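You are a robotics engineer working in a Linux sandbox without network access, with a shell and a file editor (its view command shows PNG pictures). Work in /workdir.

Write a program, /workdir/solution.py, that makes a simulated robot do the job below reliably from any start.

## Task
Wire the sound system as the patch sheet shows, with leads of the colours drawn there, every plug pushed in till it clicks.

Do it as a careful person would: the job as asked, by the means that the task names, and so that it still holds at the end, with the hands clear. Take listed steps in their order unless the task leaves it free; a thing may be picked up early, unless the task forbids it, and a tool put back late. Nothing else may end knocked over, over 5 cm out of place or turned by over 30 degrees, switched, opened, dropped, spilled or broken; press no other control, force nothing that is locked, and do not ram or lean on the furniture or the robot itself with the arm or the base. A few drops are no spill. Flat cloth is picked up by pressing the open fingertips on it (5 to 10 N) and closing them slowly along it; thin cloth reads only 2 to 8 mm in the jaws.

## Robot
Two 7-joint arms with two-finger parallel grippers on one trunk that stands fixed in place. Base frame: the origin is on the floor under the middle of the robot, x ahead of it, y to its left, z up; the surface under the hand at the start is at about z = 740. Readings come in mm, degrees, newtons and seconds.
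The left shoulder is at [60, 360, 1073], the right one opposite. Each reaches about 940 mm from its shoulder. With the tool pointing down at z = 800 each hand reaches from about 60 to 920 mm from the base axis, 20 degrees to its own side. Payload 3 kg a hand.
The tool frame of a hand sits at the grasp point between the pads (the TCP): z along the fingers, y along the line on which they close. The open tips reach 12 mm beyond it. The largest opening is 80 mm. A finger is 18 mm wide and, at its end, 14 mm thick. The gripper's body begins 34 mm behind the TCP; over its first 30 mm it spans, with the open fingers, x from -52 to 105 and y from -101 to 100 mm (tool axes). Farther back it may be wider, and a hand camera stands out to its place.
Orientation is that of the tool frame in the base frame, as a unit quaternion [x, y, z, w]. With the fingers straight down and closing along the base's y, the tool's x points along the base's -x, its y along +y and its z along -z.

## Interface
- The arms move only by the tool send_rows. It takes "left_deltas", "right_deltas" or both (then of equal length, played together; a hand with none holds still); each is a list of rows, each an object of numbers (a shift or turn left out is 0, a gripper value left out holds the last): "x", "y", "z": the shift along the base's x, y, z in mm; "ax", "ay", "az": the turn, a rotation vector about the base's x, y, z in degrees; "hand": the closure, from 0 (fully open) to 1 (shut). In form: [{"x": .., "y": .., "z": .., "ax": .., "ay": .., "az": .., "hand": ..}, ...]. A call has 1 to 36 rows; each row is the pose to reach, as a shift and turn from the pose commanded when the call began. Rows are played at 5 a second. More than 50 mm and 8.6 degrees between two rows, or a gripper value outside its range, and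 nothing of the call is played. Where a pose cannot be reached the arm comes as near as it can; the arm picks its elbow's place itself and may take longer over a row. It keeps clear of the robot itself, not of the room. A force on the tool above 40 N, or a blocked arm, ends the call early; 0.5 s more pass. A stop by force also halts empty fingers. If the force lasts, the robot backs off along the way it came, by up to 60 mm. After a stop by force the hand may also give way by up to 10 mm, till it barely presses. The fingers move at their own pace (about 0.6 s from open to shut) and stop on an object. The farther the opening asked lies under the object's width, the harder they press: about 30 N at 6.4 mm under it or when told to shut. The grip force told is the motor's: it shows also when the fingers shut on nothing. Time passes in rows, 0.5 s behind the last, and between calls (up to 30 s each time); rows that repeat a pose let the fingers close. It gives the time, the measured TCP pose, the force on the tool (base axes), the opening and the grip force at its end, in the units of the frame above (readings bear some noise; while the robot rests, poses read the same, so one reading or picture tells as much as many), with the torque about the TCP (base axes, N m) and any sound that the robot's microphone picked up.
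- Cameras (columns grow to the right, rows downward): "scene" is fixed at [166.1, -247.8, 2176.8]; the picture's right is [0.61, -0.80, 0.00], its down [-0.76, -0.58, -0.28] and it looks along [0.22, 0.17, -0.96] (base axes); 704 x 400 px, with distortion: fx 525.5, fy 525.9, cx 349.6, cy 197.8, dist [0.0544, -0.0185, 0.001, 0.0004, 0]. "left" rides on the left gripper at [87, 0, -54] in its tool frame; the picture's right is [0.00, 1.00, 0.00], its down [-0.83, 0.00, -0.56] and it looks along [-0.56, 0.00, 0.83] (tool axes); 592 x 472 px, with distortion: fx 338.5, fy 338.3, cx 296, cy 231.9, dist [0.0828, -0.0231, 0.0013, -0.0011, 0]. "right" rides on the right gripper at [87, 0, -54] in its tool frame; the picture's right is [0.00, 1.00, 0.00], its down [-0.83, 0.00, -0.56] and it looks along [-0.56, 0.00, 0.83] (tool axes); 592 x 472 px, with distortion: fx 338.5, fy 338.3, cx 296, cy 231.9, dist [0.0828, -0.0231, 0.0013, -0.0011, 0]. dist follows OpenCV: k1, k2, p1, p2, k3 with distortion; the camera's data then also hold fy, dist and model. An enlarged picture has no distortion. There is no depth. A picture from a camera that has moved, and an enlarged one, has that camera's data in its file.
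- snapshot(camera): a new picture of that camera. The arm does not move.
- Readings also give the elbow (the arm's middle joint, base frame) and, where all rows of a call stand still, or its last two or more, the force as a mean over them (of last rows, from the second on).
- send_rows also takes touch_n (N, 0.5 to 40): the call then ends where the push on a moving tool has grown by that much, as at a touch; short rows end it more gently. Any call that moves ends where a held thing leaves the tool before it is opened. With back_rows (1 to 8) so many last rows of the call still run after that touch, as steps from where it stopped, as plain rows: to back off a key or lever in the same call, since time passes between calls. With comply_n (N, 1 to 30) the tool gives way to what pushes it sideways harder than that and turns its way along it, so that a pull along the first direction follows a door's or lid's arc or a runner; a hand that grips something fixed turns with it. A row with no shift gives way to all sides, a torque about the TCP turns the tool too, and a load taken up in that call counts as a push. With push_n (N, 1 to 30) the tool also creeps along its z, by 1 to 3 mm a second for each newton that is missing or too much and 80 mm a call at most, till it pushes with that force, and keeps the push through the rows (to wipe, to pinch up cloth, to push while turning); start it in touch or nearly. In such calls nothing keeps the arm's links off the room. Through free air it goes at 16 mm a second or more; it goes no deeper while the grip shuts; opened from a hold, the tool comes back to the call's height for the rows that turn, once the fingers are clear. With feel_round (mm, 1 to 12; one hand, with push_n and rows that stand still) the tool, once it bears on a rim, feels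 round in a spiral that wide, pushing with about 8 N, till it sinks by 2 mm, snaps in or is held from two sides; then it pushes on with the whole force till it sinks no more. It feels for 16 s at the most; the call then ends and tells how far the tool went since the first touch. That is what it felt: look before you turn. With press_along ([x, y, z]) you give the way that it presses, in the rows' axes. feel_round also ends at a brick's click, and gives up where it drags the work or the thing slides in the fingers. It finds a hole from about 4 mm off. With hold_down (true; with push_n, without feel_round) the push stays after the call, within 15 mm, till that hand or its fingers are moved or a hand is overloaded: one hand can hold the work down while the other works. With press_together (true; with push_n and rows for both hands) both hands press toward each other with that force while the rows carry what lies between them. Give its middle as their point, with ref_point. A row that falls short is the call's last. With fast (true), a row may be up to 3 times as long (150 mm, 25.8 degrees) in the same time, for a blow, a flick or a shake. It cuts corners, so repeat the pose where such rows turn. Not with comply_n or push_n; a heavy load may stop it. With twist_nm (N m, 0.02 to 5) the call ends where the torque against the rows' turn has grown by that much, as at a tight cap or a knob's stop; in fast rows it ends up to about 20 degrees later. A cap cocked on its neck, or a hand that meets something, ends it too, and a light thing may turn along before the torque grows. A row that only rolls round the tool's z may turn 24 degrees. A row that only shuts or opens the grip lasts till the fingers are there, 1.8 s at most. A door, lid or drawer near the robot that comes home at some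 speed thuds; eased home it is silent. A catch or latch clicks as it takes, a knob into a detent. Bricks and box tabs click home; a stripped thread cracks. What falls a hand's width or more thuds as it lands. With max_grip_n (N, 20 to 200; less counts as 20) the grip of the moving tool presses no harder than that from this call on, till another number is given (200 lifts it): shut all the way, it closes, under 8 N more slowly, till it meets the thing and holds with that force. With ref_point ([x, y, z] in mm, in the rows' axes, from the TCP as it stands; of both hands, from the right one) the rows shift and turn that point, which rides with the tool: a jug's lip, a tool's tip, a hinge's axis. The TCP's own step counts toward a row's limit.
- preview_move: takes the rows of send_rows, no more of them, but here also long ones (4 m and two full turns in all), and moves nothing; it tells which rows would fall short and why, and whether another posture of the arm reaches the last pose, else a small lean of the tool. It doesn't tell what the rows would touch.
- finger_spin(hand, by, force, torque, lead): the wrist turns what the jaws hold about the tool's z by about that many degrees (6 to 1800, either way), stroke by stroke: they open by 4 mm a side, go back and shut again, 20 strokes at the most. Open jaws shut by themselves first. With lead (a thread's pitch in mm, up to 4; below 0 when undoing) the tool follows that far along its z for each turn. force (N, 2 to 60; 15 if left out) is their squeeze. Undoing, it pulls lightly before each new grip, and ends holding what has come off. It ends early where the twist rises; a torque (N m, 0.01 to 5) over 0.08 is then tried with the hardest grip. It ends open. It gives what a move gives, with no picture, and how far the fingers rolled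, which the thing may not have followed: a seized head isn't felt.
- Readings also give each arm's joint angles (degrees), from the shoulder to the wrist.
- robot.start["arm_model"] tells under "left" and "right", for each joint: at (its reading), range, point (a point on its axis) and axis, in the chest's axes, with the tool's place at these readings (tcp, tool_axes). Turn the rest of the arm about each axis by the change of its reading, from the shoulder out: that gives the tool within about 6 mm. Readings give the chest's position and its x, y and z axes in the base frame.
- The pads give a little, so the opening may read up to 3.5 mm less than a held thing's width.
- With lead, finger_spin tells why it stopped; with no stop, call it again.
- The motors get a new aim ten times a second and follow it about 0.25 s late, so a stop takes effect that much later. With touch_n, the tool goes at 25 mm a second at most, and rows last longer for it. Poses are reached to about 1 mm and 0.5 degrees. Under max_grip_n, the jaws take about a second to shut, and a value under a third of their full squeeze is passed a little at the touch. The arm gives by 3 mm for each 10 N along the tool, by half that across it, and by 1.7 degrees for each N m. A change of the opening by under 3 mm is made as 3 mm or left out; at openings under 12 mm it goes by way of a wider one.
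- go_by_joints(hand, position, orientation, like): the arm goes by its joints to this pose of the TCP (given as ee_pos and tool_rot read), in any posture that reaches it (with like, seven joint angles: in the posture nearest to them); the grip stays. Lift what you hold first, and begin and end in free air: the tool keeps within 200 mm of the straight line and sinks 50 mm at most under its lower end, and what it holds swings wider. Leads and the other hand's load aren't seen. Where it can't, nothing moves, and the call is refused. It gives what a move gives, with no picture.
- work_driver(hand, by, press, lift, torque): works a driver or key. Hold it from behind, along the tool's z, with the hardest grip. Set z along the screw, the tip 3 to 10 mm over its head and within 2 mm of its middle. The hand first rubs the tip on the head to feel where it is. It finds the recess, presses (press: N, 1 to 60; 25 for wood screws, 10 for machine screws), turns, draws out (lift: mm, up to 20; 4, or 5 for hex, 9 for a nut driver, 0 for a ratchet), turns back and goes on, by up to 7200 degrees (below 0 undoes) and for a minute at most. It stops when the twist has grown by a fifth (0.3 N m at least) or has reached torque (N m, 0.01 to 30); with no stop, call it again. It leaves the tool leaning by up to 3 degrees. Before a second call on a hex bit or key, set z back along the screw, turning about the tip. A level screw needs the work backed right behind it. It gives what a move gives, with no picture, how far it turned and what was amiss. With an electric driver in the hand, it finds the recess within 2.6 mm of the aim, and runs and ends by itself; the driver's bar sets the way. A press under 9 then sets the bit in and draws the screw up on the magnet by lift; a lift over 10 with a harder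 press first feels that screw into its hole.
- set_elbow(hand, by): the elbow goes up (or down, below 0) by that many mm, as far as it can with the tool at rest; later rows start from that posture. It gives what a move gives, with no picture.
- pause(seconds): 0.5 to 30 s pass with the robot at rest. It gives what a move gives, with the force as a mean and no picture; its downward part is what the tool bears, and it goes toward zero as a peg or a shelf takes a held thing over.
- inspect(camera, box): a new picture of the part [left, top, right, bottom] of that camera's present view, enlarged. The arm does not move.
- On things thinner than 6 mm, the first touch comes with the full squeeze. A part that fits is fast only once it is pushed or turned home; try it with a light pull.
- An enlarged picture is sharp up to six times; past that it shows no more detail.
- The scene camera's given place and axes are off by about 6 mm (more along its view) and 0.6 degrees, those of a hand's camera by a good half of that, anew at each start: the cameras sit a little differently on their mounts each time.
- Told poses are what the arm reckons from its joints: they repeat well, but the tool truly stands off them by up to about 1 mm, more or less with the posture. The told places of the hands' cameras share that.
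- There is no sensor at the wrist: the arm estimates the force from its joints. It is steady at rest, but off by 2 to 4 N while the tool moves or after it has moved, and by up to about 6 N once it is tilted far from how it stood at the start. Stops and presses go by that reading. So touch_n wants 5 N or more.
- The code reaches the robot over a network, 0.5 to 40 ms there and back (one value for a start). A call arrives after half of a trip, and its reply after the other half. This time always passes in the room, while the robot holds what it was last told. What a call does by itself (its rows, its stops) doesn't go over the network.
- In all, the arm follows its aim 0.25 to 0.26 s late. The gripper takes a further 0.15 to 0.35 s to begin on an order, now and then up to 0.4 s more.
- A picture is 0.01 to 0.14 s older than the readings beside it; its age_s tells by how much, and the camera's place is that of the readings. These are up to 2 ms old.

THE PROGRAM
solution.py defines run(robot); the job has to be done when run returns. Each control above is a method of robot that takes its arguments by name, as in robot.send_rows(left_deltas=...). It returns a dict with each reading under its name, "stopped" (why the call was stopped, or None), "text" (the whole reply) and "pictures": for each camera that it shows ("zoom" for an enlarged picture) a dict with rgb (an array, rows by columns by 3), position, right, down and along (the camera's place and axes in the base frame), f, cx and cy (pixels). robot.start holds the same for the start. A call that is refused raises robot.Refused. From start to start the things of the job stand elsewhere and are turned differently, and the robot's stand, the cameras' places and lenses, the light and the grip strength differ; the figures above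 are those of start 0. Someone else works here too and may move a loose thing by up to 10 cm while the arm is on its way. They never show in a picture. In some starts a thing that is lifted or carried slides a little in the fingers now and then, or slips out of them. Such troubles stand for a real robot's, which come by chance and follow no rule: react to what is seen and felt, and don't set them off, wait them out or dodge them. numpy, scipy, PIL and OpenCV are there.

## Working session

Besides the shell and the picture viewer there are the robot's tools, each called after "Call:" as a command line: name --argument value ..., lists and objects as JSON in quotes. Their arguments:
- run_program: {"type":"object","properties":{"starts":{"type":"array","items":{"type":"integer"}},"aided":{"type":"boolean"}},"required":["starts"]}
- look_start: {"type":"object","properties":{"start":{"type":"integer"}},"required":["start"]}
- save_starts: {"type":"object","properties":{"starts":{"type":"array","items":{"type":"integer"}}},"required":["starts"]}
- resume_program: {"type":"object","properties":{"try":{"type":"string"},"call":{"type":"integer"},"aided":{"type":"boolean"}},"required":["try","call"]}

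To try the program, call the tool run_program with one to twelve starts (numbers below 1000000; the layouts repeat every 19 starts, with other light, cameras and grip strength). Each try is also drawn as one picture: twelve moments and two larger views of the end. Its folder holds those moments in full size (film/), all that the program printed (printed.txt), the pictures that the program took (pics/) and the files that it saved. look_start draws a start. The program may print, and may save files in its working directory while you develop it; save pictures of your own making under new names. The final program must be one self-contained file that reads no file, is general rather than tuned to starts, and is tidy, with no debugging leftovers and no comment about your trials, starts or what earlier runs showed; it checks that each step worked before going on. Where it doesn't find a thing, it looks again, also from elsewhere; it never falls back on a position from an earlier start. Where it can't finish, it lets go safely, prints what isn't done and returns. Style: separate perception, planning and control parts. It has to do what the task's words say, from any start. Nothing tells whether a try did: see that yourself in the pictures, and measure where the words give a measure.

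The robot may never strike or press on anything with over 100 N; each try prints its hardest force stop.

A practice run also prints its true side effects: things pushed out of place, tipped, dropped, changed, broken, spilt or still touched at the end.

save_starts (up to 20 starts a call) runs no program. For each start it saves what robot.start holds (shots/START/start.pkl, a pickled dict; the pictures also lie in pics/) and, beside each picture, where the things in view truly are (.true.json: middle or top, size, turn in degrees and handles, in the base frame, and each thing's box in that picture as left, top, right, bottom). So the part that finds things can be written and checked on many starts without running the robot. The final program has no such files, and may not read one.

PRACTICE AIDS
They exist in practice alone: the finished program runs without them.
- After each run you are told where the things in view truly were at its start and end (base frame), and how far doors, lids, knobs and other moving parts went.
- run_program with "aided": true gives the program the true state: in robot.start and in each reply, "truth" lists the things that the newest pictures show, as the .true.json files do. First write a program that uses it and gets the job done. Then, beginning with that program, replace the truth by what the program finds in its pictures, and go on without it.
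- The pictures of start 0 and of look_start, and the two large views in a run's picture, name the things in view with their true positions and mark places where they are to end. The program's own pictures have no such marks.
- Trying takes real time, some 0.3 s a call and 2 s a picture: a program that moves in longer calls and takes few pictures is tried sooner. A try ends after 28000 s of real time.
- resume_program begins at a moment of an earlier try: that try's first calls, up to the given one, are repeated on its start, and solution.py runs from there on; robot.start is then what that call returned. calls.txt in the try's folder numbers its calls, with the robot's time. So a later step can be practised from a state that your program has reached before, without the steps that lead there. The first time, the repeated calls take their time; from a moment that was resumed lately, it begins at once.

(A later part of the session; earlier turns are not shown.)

View /workdir/runs/045_start225/film.png

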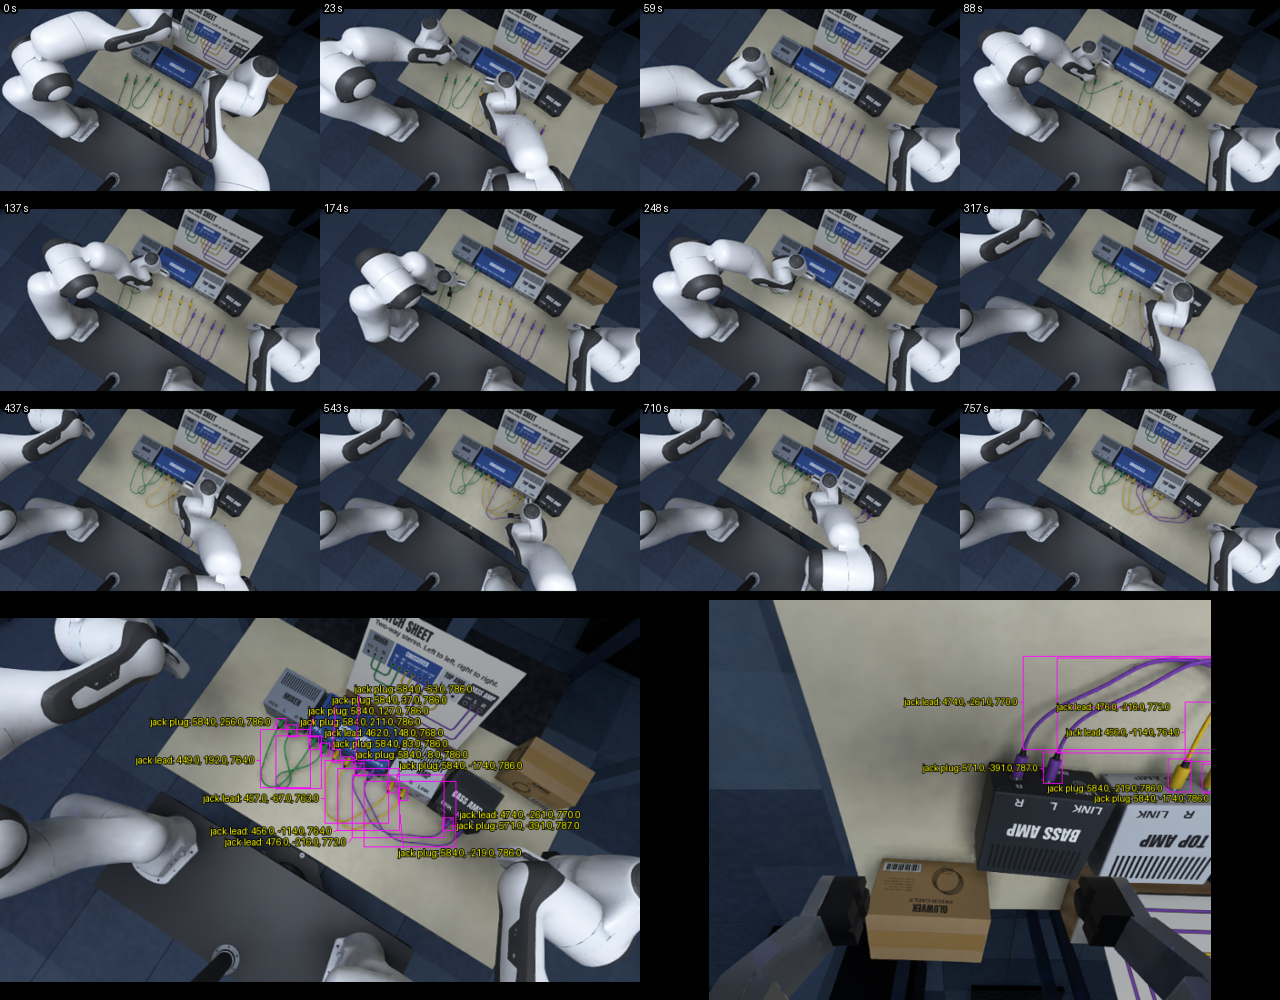

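Call:
run_program --starts '[235,236,237,238,239,240,241,243,245,250,251,260]'

```text
start 235: the program ran to its end; ended at 770 s after 378 calls; force stops 0; side effects: none; picture: runs/046_start235/film.png
truly, at the start (base frame, mm): jack lead middle [327.0, 319.0, 743.0]; jack plug middle [469.0, 306.0, 748.0], turned -109.0 degrees; jack plug middle [447.0, 242.0, 748.0], turned -109.0 degrees; jack lead middle [348.0, 88.0, 745.0]; jack plug middle [467.0, 170.0, 748.0], turned -66.0 degrees; jack plug middle [484.0, 113.0, 748.0], turned -66.0 degrees; jack lead middle [375.0, 18.0, 745.0]; jack plug middle [514.0, 52.0, 748.0], turned -86.0 degrees; jack plug middle [513.0, -4.0, 748.0], turned -88.0 degrees; jack lead middle [377.0, -118.0, 743.0]; jack plug middle [517.0, -91.0, 748.0], turned -93.0 degrees; jack plug middle [514.0, -159.0, 748.0], turned -93.0 degrees; jack lead middle [304.0, -318.0, 743.0]; jack plug middle [418.0, -232.0, 748.0], turned -67.0 degrees; jack plug middle [445.0, -294.0, 748.0], turned -67.0 degrees; jack lead middle [339.0, -418.0, 743.0]
truly, at the end (base frame, mm): jack lead middle [449.0, 190.0, 765.0]; jack plug middle [584.0, 250.0, 786.0], turned -90.0 degrees; jack plug middle [584.0, 128.0, 786.0], turned -90.0 degrees; jack lead middle [449.0, 140.0, 764.0]; jack plug middle [584.0, 205.0, 786.0], turned -90.0 degrees; jack plug middle [584.0, 83.0, 786.0], turned -90.0 degrees; jack lead middle [457.0, -108.0, 764.0]; jack plug middle [584.0, -7.0, 786.0], turned -90.0 degrees; jack plug middle [584.0, -219.0, 786.0], turned -90.0 degrees; jack lead middle [460.0, -81.0, 764.0]; jack plug middle [584.0, 38.0, 786.0], turned -90.0 degrees; jack plug middle [584.0, -174.0, 786.0],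 turned -90.0 degrees; jack lead middle [505.0, -222.0, 785.0]; jack plug middle [584.0, -390.0, 786.0], turned -91.0 degrees; jack plug middle [584.0, -53.0, 787.0], turned -89.0 degrees; jack lead middle [485.0, -266.0, 773.0]
All leads are wired.

start 236: the program ran to its end; ended at 757 s after 392 calls; force stops 0; side effects: none; picture: runs/046_start236/film.png
truly, at the start (base frame, mm): jack lead middle [319.0, 367.0, 743.0]; jack plug middle [452.0, 315.0, 748.0], turned -125.0 degrees; jack plug middle [412.0, 259.0, 748.0], turned -125.0 degrees; jack lead middle [356.0, 156.0, 743.0]; jack plug middle [494.0, 189.0, 748.0], turned -90.0 degrees; jack plug middle [494.0, 121.0, 748.0], turned -90.0 degrees; jack lead middle [381.0, 43.0, 743.0]; jack plug middle [522.0, 64.0, 748.0], turned -95.0 degrees; jack plug middle [516.0, -4.0, 748.0], turned -95.0 degrees; jack lead middle [376.0, -80.0, 743.0]; jack plug middle [518.0, -72.0, 748.0], turned -101.0 degrees; jack plug middle [505.0, -139.0, 748.0], turned -101.0 degrees; jack lead middle [336.0, -179.0, 743.0]; jack plug middle [476.0, -202.0, 748.0], turned -113.0 degrees; jack plug middle [450.0, -264.0, 748.0], turned -113.0 degrees; jack lead middle [344.0, -405.0, 743.0]
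truly, at the end (base frame, mm): jack lead middle [445.0, 231.0, 765.0]; jack plug middle [577.0, 303.0, 786.0], turned -84.0 degrees; jack plug middle [584.0, 178.0, 786.0], turned -90.0 degrees; jack lead middle [448.0, 189.0, 764.0]; jack plug middle [581.0, 259.0, 787.0], turned -84.0 degrees; jack plug middle [584.0, 133.0, 786.0], turned -90.0 degrees; jack lead middle [457.0, -53.0, 765.0]; jack plug middle [584.0, 43.0, 786.0], turned -90.0 degrees; jack plug middle [584.0, -170.0, 786.0], turned -90.0 degrees; jack lead middle [458.0, -31.0, 764.0]; jack plug middle [584.0, 88.0, 786.0], turned -90.0 degrees; jack plug middle [584.0, -125.0, 786.0], turned -90.0 degrees; jack lead middle [484.0, -171.0, 774.0]; jack plug middle [584.0, -2.0, 786.0], turned -90.0 degrees; jack plug middle [584.0, -340.0, 787.0], turned -90.0 degrees; jack lead middle [484.0, -216.0, 772.0]
All leads are wired.

start 237: the program ran to its end; ended at 774 s after 392 calls; force stops 0; side effects: none; picture: runs/046_start237/film.png
truly, at the start (base frame, mm): jack lead middle [483.0, 349.0, 743.0]; jack plug middle [622.0, 384.0, 748.0], turned -89.0 degrees; jack plug middle [622.0, 316.0, 748.0], turned -89.0 degrees; jack lead middle [478.0, 151.0, 743.0]; jack plug middle [604.0, 216.0, 748.0], turned -77.0 degrees; jack plug middle [621.0, 149.0, 748.0], turned -78.0 degrees; jack lead middle [458.0, 94.0, 746.0]; jack plug middle [605.0, 89.0, 748.0], turned -99.0 degrees; jack plug middle [578.0, 30.0, 748.0], turned -103.0 degrees; jack lead middle [462.0, -29.0, 743.0]; jack plug middle [604.0, -38.0, 748.0], turned -107.0 degrees; jack plug middle [584.0, -103.0, 748.0], turned -107.0 degrees; jack lead middle [455.0, -268.0, 745.0]; jack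 plug middle [593.0, -212.0, 748.0], turned -79.0 degrees; jack plug middle [589.0, -279.0, 748.0], turned -79.0 degrees; jack lead middle [441.0, -348.0, 745.0]
truly, at the end (base frame, mm): jack lead middle [548.0, 240.0, 765.0]; jack plug middle [684.0, 307.0, 786.0], turned -89.0 degrees; jack plug middle [681.0, 175.0, 786.0], turned -89.0 degrees; jack lead middle [548.0, 196.0, 764.0]; jack plug middle [684.0, 263.0, 786.0], turned -90.0 degrees; jack plug middle [682.0, 130.0, 786.0], turned -89.0 degrees; jack lead middle [555.0, -18.0, 764.0]; jack plug middle [682.0, 85.0, 786.0], turned -89.0 degrees; jack plug middle [684.0, -124.0, 786.0], turned -91.0 degrees; jack lead middle [556.0, -65.0, 763.0]; jack plug middle [683.0, 40.0, 786.0], turned -89.0 degrees; jack plug middle [684.0, -169.0, 786.0], turned -90.0 degrees; jack lead middle [585.0, -186.0, 774.0]; jack plug middle [683.0, -5.0, 786.0], turned -89.0 degrees; jack plug middle [683.0, -340.0, 786.0], turned -90.0 degrees; jack lead middle [583.0, -216.0, 772.0]
All leads are wired.

start 238: the program ran to its end; ended at 757 s after 380 calls; force stops 0; side effects: none; picture: runs/046_start238/film.png
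truly, at the start (base frame, mm): jack lead middle [292.0, 436.0, 743.0]; jack plug middle [424.0, 491.0, 748.0], turned -81.0 degrees; jack plug middle [434.0, 424.0, 748.0], turned -81.0 degrees; jack lead middle [344.0, 298.0, 743.0]; jack plug middle [478.0, 351.0, 748.0], turned -82.0 degrees; jack plug middle [484.0, 287.0, 748.0], turned -81.0 degrees; jack lead middle [364.0, 211.0, 743.0]; jack plug middle [502.0, 240.0, 748.0], turned -91.0 degrees; jack plug middle [503.0, 176.0, 748.0], turned -92.0 degrees; jack lead middle [355.0, 104.0, 743.0]; jack plug middle [495.0, 76.0, 748.0], turned -115.0 degrees; jack plug middle [466.0, 15.0, 748.0], turned -115.0 degrees; jack lead middle [359.0, -69.0, 745.0]; jack plug middle [506.0, -49.0, 748.0], turned -95.0 degrees; jack plug middle [488.0, -114.0, 748.0], turned -94.0 degrees; jack lead middle [320.0, -147.0, 745.0]
truly, at the end (base frame, mm): jack lead middle [449.0, 358.0, 766.0]; jack plug middle [583.0, 416.0, 786.0], turned -89.0 degrees; jack plug middle [584.0, 283.0, 786.0], turned -90.0 degrees; jack lead middle [451.0, 376.0, 764.0]; jack plug middle [582.0, 460.0, 786.0], turned -88.0 degrees; jack plug middle [584.0, 328.0, 786.0], turned -90.0 degrees; jack lead middle [457.0, 98.0, 765.0]; jack plug middle [584.0, 193.0, 786.0], turned -90.0 degrees; jack plug middle [584.0, -19.0, 786.0], turned -91.0 degrees; jack lead middle [458.0, 120.0, 765.0]; jack plug middle [584.0, 238.0, 786.0], turned -90.0 degrees; jack plug middle [584.0, 26.0, 786.0], turned -90.0 degrees; jack lead middle [484.0, -21.0, 774.0]; jack plug middle [584.0, 148.0, 786.0], turned -90.0 degrees; jack plug middle [584.0, -190.0, 786.0], turned -90.0 degrees; jack lead middle [485.0, -65.0, 772.0]
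All leads are wired.

start 239: the program ran to its end; ended at 756 s after 380 calls; force stops 0; side effects: none; picture: runs/046_start239/film.png
truly, at the start (base frame, mm): jack lead middle [495.0, 441.0, 743.0]; jack plug middle [627.0, 387.0, 748.0], turned -126.0 degrees; jack plug middle [588.0, 332.0, 748.0], turned -126.0 degrees; jack lead middle [442.0, 204.0, 743.0]; jack plug middle [578.0, 247.0, 748.0], turned -86.0 degrees; jack plug middle [582.0, 179.0, 748.0], turned -86.0 degrees; jack lead middle [489.0, 108.0, 743.0]; jack plug middle [632.0, 108.0, 748.0], turned -104.0 degrees; jack plug middle [615.0, 42.0, 748.0], turned -104.0 degrees; jack lead middle [489.0, -88.0, 743.0]; jack plug middle [614.0, -19.0, 748.0], turned -75.0 degrees; jack plug middle [632.0, -85.0, 748.0], turned -75.0 degrees; jack lead middle [454.0, -328.0, 743.0]; jack plug middle [544.0, -217.0, 748.0], turned -53.0 degrees; jack plug middle [585.0, -271.0, 748.0], turned -53.0 degrees; jack lead middle [486.0, -451.0, 743.0]
truly, at the end (base frame, mm): jack lead middle [549.0, 237.0, 766.0]; jack plug middle [684.0, 300.0, 787.0], turned -90.0 degrees; jack plug middle [684.0, 178.0, 786.0], turned -90.0 degrees; jack lead middle [549.0, 195.0, 764.0]; jack plug middle [684.0, 255.0, 786.0], turned -90.0 degrees; jack plug middle [684.0, 133.0, 786.0], turned -90.0 degrees; jack lead middle [558.0, -31.0, 766.0]; jack plug middle [684.0, 88.0, 786.0], turned -90.0 degrees; jack plug middle [684.0, -124.0, 786.0], turned -90.0 degrees; jack lead middle [558.0, -54.0, 764.0]; jack plug middle [684.0, 43.0, 786.0], turned -90.0 degrees; jack plug middle [684.0, -169.0, 786.0], turned -91.0 degrees; jack lead middle [586.0, -174.0, 774.0];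 jack plug middle [684.0, -3.0, 786.0], turned -89.0 degrees; jack plug middle [682.0, -348.0, 786.0], turned -90.0 degrees; jack lead middle [587.0, -219.0, 776.0]
All leads are wired.

start 240: the program ran to its end; ended at 809 s after 410 calls; force stops 0; side effects: none; picture: runs/046_start240/film.png
truly, at the start (base frame, mm): jack lead middle [383.0, 408.0, 743.0]; jack plug middle [526.0, 406.0, 748.0], turned -105.0 degrees; jack plug middle [508.0, 341.0, 748.0], turned -105.0 degrees; jack lead middle [337.0, 174.0, 743.0]; jack plug middle [478.0, 195.0, 748.0], turned -95.0 degrees; jack plug middle [472.0, 127.0, 748.0], turned -95.0 degrees; jack lead middle [348.0, 40.0, 743.0]; jack plug middle [487.0, 68.0, 748.0], turned -93.0 degrees; jack plug middle [484.0, 0.0, 748.0], turned -93.0 degrees; jack lead middle [346.0, -139.0, 743.0]; jack plug middle [474.0, -78.0, 748.0], turned -78.0 degrees; jack plug middle [488.0, -144.0, 748.0], turned -78.0 degrees; jack lead middle [363.0, -307.0, 743.0]; jack plug middle [466.0, -208.0, 748.0], turned -59.0 degrees; jack plug middle [500.0, -268.0, 748.0], turned -60.0 degrees; jack lead middle [308.0, -384.0, 745.0]
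truly, at the end (base frame, mm): jack lead middle [497.0, 191.0, 779.0]; jack plug middle [584.0, 300.0, 787.0], turned -89.0 degrees; jack plug middle [584.0, 177.0, 787.0], turned -90.0 degrees; jack lead middle [449.0, 193.0, 764.0]; jack plug middle [584.0, 255.0, 786.0], turned -90.0 degrees; jack plug middle [584.0, 132.0, 786.0], turned -90.0 degrees; jack lead middle [457.0, -18.0, 763.0]; jack plug middle [584.0, 87.0, 786.0], turned -90.0 degrees; jack plug middle [584.0, -125.0, 786.0], turned -90.0 degrees; jack lead middle [456.0, -63.0, 764.0]; jack plug middle [584.0, 42.0, 786.0], turned -90.0 degrees; jack plug middle [584.0, -170.0, 786.0], turned -90.0 degrees; jack lead middle [484.0, -171.0, 773.0]; jack plug middle [584.0, -3.0, 786.0], turned -90.0 degrees; jack plug middle [584.0, -340.0, 786.0], turned -90.0 degrees; jack lead middle [489.0, -218.0, 782.0]
All leads are wired.

start 241: the program ran to its end; ended at 897 s after 446 calls; force stops 0; side effects: none; picture: runs/046_start241/film.png
truly, at the start (base frame, mm): jack lead middle [477.0, 344.0, 743.0]; jack plug middle [617.0, 371.0, 748.0], turned -93.0 degrees; jack plug middle [613.0, 303.0, 748.0], turned -93.0 degrees; jack lead middle [440.0, 168.0, 743.0]; jack plug middle [571.0, 224.0, 748.0], turned -81.0 degrees; jack plug middle [582.0, 157.0, 748.0], turned -81.0 degrees; jack lead middle [444.0, -29.0, 745.0]; jack plug middle [548.0, 69.0, 748.0], turned -60.0 degrees; jack plug middle [582.0, 8.0, 748.0], turned -62.0 degrees; jack lead middle [427.0, -23.0, 746.0]; jack plug middle [571.0, -69.0, 748.0], turned -119.0 degrees; jack plug middle [520.0, -120.0, 748.0], turned -121.0 degrees; jack lead middle [455.0, -232.0, 743.0]; jack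 plug middle [586.0, -179.0, 748.0], turned -82.0 degrees; jack plug middle [598.0, -246.0, 748.0], turned -82.0 degrees; jack lead middle [359.0, -248.0, 744.0]
truly, at the end (base frame, mm): jack lead middle [549.0, 237.0, 765.0]; jack plug middle [684.0, 300.0, 786.0], turned -90.0 degrees; jack plug middle [684.0, 177.0, 786.0], turned -90.0 degrees; jack lead middle [549.0, 193.0, 764.0]; jack plug middle [684.0, 255.0, 786.0], turned -90.0 degrees; jack plug middle [684.0, 132.0, 786.0], turned -90.0 degrees; jack lead middle [562.0, -45.0, 763.0]; jack plug middle [684.0, 42.0, 786.0], turned -90.0 degrees; jack plug middle [684.0, -169.0, 786.0], turned -91.0 degrees; jack lead middle [558.0, -27.0, 764.0]; jack plug middle [684.0, 87.0, 786.0], turned -89.0 degrees; jack plug middle [684.0, -125.0, 786.0], turned -90.0 degrees; jack lead middle [586.0, -218.0, 774.0]; jack plug middle [684.0, -48.0, 786.0], turned -90.0 degrees; jack plug middle [677.0, -393.0, 786.0], turned -88.0 degrees; jack lead middle [583.0, -184.0, 776.0]
All leads are wired.

start 243: the program ran to its end; ended at 791 s after 401 calls; force stops 0; side effects: none; picture: runs/046_start243/film.png
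truly, at the start (base frame, mm): jack lead middle [433.0, 254.0, 745.0]; jack plug middle [565.0, 307.0, 748.0], turned -80.0 degrees; jack plug middle [574.0, 239.0, 748.0], turned -81.0 degrees; jack lead middle [393.0, 187.0, 745.0]; jack plug middle [534.0, 184.0, 748.0], turned -106.0 degrees; jack plug middle [519.0, 115.0, 748.0], turned -106.0 degrees; jack lead middle [399.0, 43.0, 743.0]; jack plug middle [541.0, 37.0, 748.0], turned -106.0 degrees; jack plug middle [522.0, -28.0, 748.0], turned -106.0 degrees; jack lead middle [418.0, -119.0, 743.0]; jack plug middle [560.0, -123.0, 748.0], turned -105.0 degrees; jack plug middle [542.0, -188.0, 748.0], turned -105.0 degrees; jack lead middle [393.0, -238.0, 746.0]; jack plug middle [523.0, -226.0, 750.0], turned 103.0 degrees; jack plug middle [517.0, -297.0, 748.0], turned 60.0 degrees; jack lead middle [390.0, -364.0, 743.0]
truly, at the end (base frame, mm): jack lead middle [499.0, 181.0, 767.0]; jack plug middle [634.0, 250.0, 787.0], turned -90.0 degrees; jack plug middle [634.0, 128.0, 786.0], turned -90.0 degrees; jack lead middle [509.0, 120.0, 766.0]; jack plug middle [634.0, 205.0, 786.0], turned -90.0 degrees; jack plug middle [634.0, 83.0, 786.0], turned -90.0 degrees; jack lead middle [506.0, -69.0, 765.0]; jack plug middle [634.0, 38.0, 786.0], turned -90.0 degrees; jack plug middle [634.0, -174.0, 786.0], turned -90.0 degrees; jack lead middle [506.0, -114.0, 763.0]; jack plug middle [634.0, -7.0, 786.0], turned -90.0 degrees; jack plug middle [634.0, -219.0, 786.0], turned -90.0 degrees; jack lead middle [532.0, -225.0, 777.0]; jack plug middle [619.0, -399.0, 786.0], turned 92.0 degrees; jack plug middle [634.0, -52.0, 786.0], turned 90.0 degrees; jack lead middle [532.0, -270.0, 776.0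]
All leads are wired.

start 245: the program ran to its end; ended at 1103 s after 548 calls; force stops 0; side effects: none; picture: runs/046_start245/film.png
truly, at the start (base frame, mm): jack lead middle [489.0, 390.0, 746.0]; jack plug middle [589.0, 488.0, 748.0], turned -62.0 degrees; jack plug middle [632.0, 426.0, 748.0], turned -62.0 degrees; jack lead middle [430.0, 376.0, 744.0]; jack plug middle [564.0, 329.0, 748.0], turned -125.0 degrees; jack plug middle [527.0, 272.0, 748.0], turned -119.0 degrees; jack lead middle [492.0, 158.0, 743.0]; jack plug middle [625.0, 209.0, 748.0], turned -83.0 degrees; jack plug middle [633.0, 142.0, 748.0], turned -83.0 degrees; jack lead middle [418.0, 37.0, 743.0]; jack plug middle [552.0, 88.0, 748.0], turned -83.0 degrees; jack plug middle [560.0, 21.0, 748.0], turned -83.0 degrees; jack lead middle [480.0, -111.0, 745.0]; jack plug middle [616.0, -46.0, 748.0], turned -76.0 degrees; jack plug middle [613.0, -113.0, 748.0], turned -74.0 degrees; jack lead middle [460.0, -202.0, 745.0]
truly, at the end (base frame, mm): jack lead middle [549.0, 389.0, 764.0]; jack plug middle [684.0, 450.0, 786.0], turned -90.0 degrees; jack plug middle [684.0, 327.0, 786.0], turned -90.0 degrees; jack lead middle [549.0, 342.0, 766.0]; jack plug middle [684.0, 405.0, 787.0], turned -90.0 degrees; jack plug middle [684.0, 282.0, 786.0], turned -90.0 degrees; jack lead middle [556.0, 87.0, 764.0]; jack plug middle [684.0, 192.0, 786.0], turned -89.0 degrees; jack plug middle [684.0, -20.0, 786.0], turned -90.0 degrees; jack lead middle [561.0, 113.0, 765.0]; jack plug middle [684.0, 237.0, 786.0], turned -89.0 degrees; jack plug middle [684.0, 25.0, 786.0], turned -90.0 degrees; jack lead middle [584.0, -21.0, 772.0]; jack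 plug middle [684.0, 147.0, 786.0], turned -90.0 degrees; jack plug middle [684.0, -190.0, 786.0], turned -90.0 degrees; jack lead middle [584.0, -67.0, 774.0]
All leads are wired.

start 250: the program ran to its end; ended at 904 s after 444 calls; force stops 0; side effects: none; picture: runs/046_start250/film.png
truly, at the start (base frame, mm): jack lead middle [383.0, 364.0, 743.0]; jack plug middle [523.0, 391.0, 748.0], turned -93.0 degrees; jack plug middle [519.0, 324.0, 748.0], turned -93.0 degrees; jack lead middle [351.0, 130.0, 744.0]; jack plug middle [456.0, 225.0, 748.0], turned -61.0 degrees; jack plug middle [489.0, 167.0, 748.0], turned -61.0 degrees; jack lead middle [336.0, 86.0, 744.0]; jack plug middle [476.0, 117.0, 748.0], turned -87.0 degrees; jack plug middle [472.0, 49.0, 748.0], turned -92.0 degrees; jack lead middle [303.0, -106.0, 743.0]; jack plug middle [422.0, -27.0, 748.0], turned -70.0 degrees; jack plug middle [445.0, -91.0, 748.0], turned -70.0 degrees; jack lead middle [385.0, -191.0, 743.0]; jack plug middle [524.0, -161.0, 748.0], turned -92.0 degrees; jack plug middle [522.0, -229.0, 748.0], turned -92.0 degrees; jack lead middle [373.0, -309.0, 743.0]
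truly, at the end (base frame, mm): jack lead middle [449.0, 237.0, 765.0]; jack plug middle [584.0, 300.0, 786.0], turned -90.0 degrees; jack plug middle [584.0, 177.0, 786.0], turned -90.0 degrees; jack lead middle [459.0, 158.0, 766.0]; jack plug middle [584.0, 255.0, 786.0], turned -90.0 degrees; jack plug middle [584.0, 132.0, 786.0], turned -89.0 degrees; jack lead middle [461.0, 0.0, 762.0]; jack plug middle [584.0, 88.0, 786.0], turned -90.0 degrees; jack plug middle [584.0, -124.0, 786.0], turned -91.0 degrees; jack lead middle [490.0, -74.0, 773.0]; jack plug middle [584.0, -169.0, 786.0], turned -91.0 degrees; jack plug middle [584.0, 42.0, 786.0], turned -90.0 degrees; jack lead middle [477.0, -167.0, 766.0]; jack plug middle [584.0, -3.0, 786.0], turned -90.0 degrees; jack plug middle [565.0, -341.0, 786.0], turned -92.0 degrees; jack lead middle [475.0, -211.0, 775.0]
All leads are wired.

start 251: the program ran to its end; ended at 810 s after 397 calls; force stops 0; side effects: none; picture: runs/046_start251/film.png
truly, at the start (base frame, mm): jack lead middle [389.0, 439.0, 743.0]; jack plug middle [531.0, 428.0, 748.0], turned -108.0 degrees; jack plug middle [510.0, 363.0, 748.0], turned -108.0 degrees; jack lead middle [358.0, 330.0, 743.0]; jack plug middle [491.0, 279.0, 748.0], turned -125.0 degrees; jack plug middle [452.0, 223.0, 748.0], turned -125.0 degrees; jack lead middle [337.0, 137.0, 745.0]; jack plug middle [477.0, 134.0, 748.0], turned -104.0 degrees; jack plug middle [465.0, 71.0, 748.0], turned -107.0 degrees; jack lead middle [396.0, 46.0, 743.0]; jack plug middle [529.0, -2.0, 748.0], turned -124.0 degrees; jack plug middle [494.0, -59.0, 748.0], turned -125.0 degrees; jack lead middle [339.0, -202.0, 745.0]; jack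 plug middle [452.0, -131.0, 748.0], turned -76.0 degrees; jack plug middle [492.0, -206.0, 748.0], turned -82.0 degrees; jack lead middle [315.0, -233.0, 744.0]
truly, at the end (base frame, mm): jack lead middle [449.0, 287.0, 765.0]; jack plug middle [584.0, 350.0, 787.0], turned -90.0 degrees; jack plug middle [584.0, 228.0, 786.0], turned -90.0 degrees; jack lead middle [449.0, 245.0, 764.0]; jack plug middle [584.0, 305.0, 786.0], turned -90.0 degrees; jack plug middle [584.0, 183.0, 786.0], turned -90.0 degrees; jack lead middle [458.0, 29.0, 763.0]; jack plug middle [584.0, 138.0, 786.0], turned -90.0 degrees; jack plug middle [584.0, -74.0, 786.0], turned -90.0 degrees; jack lead middle [457.0, -9.0, 763.0]; jack plug middle [584.0, 93.0, 786.0], turned -90.0 degrees; jack plug middle [584.0, -119.0, 786.0], turned -90.0 degrees; jack lead middle [486.0, -126.0, 773.0]; jack plug middle [584.0, 47.0, 786.0], turned -89.0 degrees; jack plug middle [583.0, -290.0, 786.0], turned -90.0 degrees; jack lead middle [487.0, -160.0, 775.0]
All leads are wired.

start 260: the program ran to its end; ended at 947 s after 468 calls; force stops 0; side effects: none; picture: runs/046_start260/film.png
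truly, at the start (base frame, mm): jack lead middle [477.0, 344.0, 743.0]; jack plug middle [617.0, 371.0, 748.0], turned -93.0 degrees; jack plug middle [613.0, 303.0, 748.0], turned -93.0 degrees; jack lead middle [440.0, 168.0, 743.0]; jack plug middle [571.0, 224.0, 748.0], turned -81.0 degrees; jack plug middle [582.0, 157.0, 748.0], turned -81.0 degrees; jack lead middle [444.0, -29.0, 745.0]; jack plug middle [548.0, 69.0, 748.0], turned -60.0 degrees; jack plug middle [582.0, 8.0, 748.0], turned -62.0 degrees; jack lead middle [427.0, -23.0, 746.0]; jack plug middle [571.0, -69.0, 748.0], turned -119.0 degrees; jack plug middle [520.0, -120.0, 748.0], turned -121.0 degrees; jack lead middle [455.0, -232.0, 743.0]; jack plug middle [586.0, -179.0, 748.0], turned -82.0 degrees; jack plug middle [598.0, -246.0, 748.0], turned -82.0 degrees; jack lead middle [359.0, -248.0, 744.0]
truly, at the end (base frame, mm): jack lead middle [549.0, 239.0, 765.0]; jack plug middle [684.0, 300.0, 786.0], turned -90.0 degrees; jack plug middle [684.0, 178.0, 786.0], turned -90.0 degrees; jack lead middle [549.0, 193.0, 764.0]; jack plug middle [684.0, 255.0, 786.0], turned -90.0 degrees; jack plug middle [684.0, 133.0, 786.0], turned -90.0 degrees; jack lead middle [557.0, -62.0, 763.0]; jack plug middle [684.0, 42.0, 786.0], turned -90.0 degrees; jack plug middle [684.0, -170.0, 786.0], turned -90.0 degrees; jack lead middle [556.0, -17.0, 766.0]; jack plug middle [684.0, 87.0, 786.0], turned -90.0 degrees; jack plug middle [684.0, -125.0, 786.0], turned -90.0 degrees; jack lead middle [584.0, -176.0, 773.0]; jack plug middle [684.0, -3.0, 786.0], turned -89.0 degrees; jack plug middle [675.0, -348.0, 786.0], turned -87.0 degrees; jack lead middle [586.0, -219.0, 775.0]
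All leads are wired.
```

```bash
cd /workdir; cmp solution.py final_v10.py && echo same; for r in runs/04[56]_start*; do echo -n "${r##*start}:$(grep -o snap $r/calls.txt | wc -l)-$(grep -c snapshot $r/calls.txt)/$(grep -c thud $r/calls.txt)/$(grep -c pop $r/calls.txt) "; done; echo; sed -n 60,64p runs/046_start260/calls.txt | cut -c1-200; python3 - <<'E'
import glob,cv2,numpy as np
ims=[]
for r in sorted(glob.glob('/workdir/runs/04[56]_start*')):
    f=sorted(g for g in glob.glob(r+'/pics/*.png') if 'scene' not in g)[-1]
    im=cv2.imread(f)[::-1,::-1]; im=np.ascontiguousarray(cv2.resize(im,(296,236),interpolation=cv2.INTER_AREA))
    cv2.putText(im,r.split('start')[1],(3,14),0,.5,(0,255,255),1); ims.append(im)
cv2.imwrite('/workdir/v/ends.png',np.vstack([np.hstack(ims[k:k+6]) for k in range(0,24,6)]))
E
```

```text
same
223:129-129/0/0 224:132-132/0/0 225:121-121/0/0 226:141-141/0/0 227:125-125/0/0 228:114-114/0/0 229:112-112/0/0 230:116-116/0/0 231:152-152/0/0 232:126-126/0/0 233:129-129/0/0 234:155-155/0/0 235:119-119/0/0 236:121-121/0/0 237:124-124/0/0 238:123-123/0/0 239:120-120/0/0 240:124-124/0/0 241:136-136/0/0 243:125-125/0/0 245:160-160/0/0 250:138-138/0/0 251:127-127/0/0 260:145-145/0/0 
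60 77.2 s send_rows
61 79.2 s send_rows
62 79.2 s snapshot
63 80.1 s send_rows
64 86.5 s send_rows
```

View /workdir/v/ends.png

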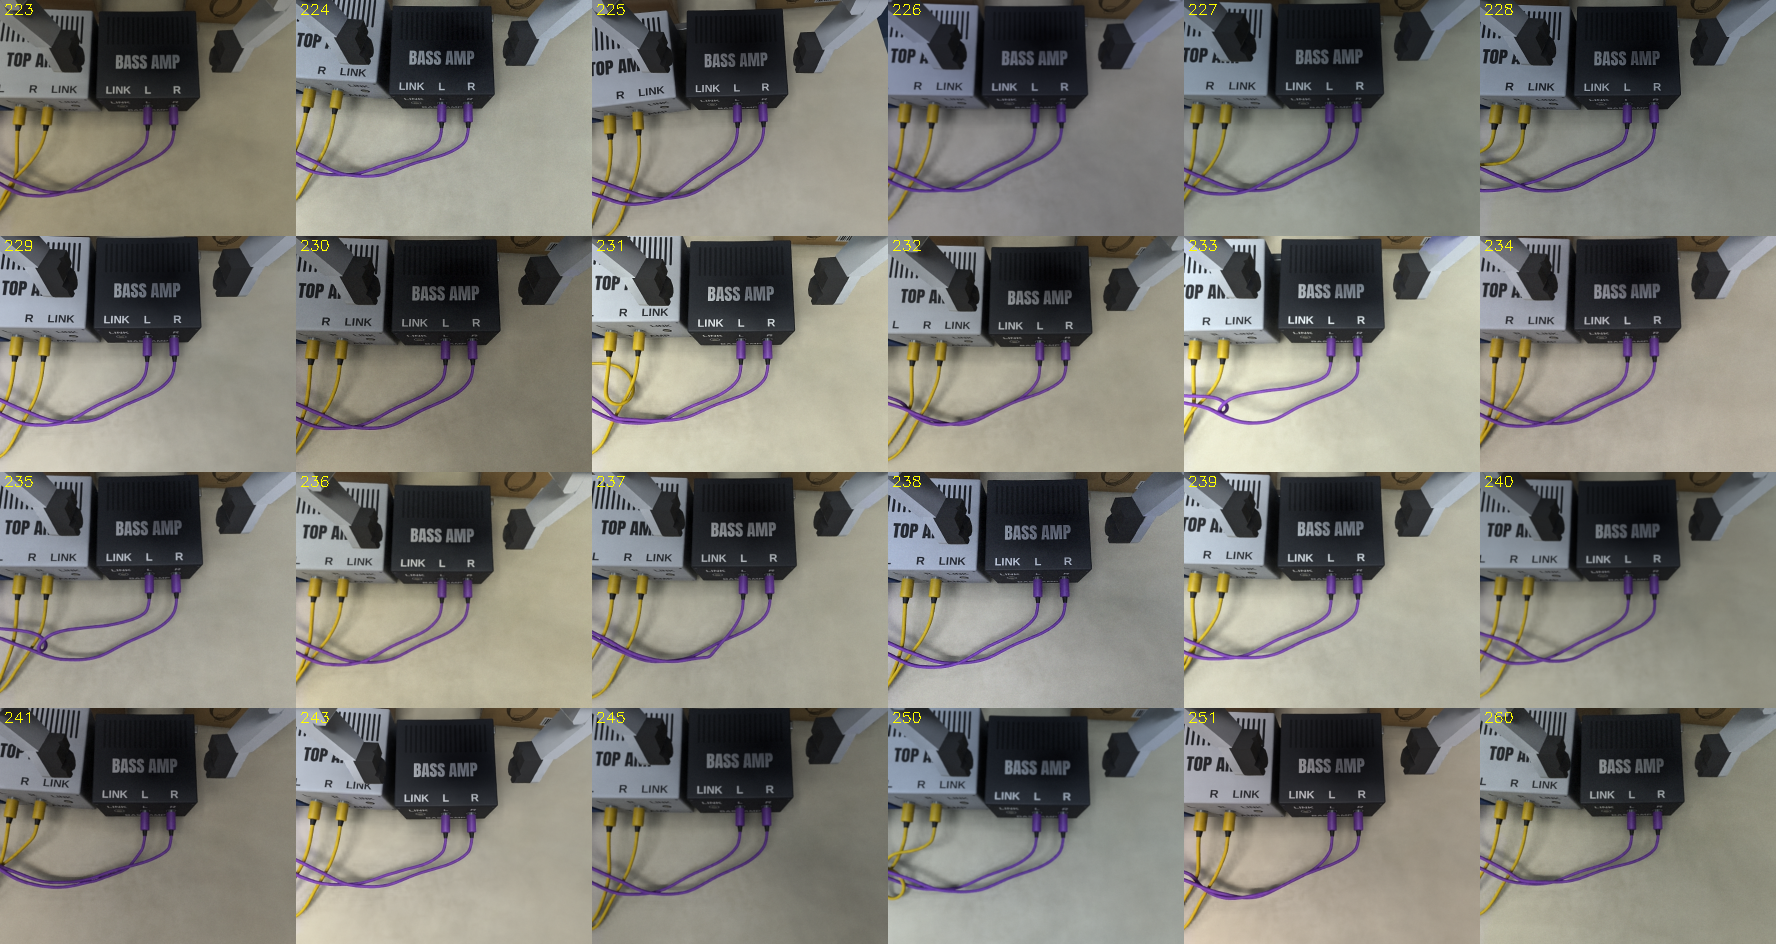

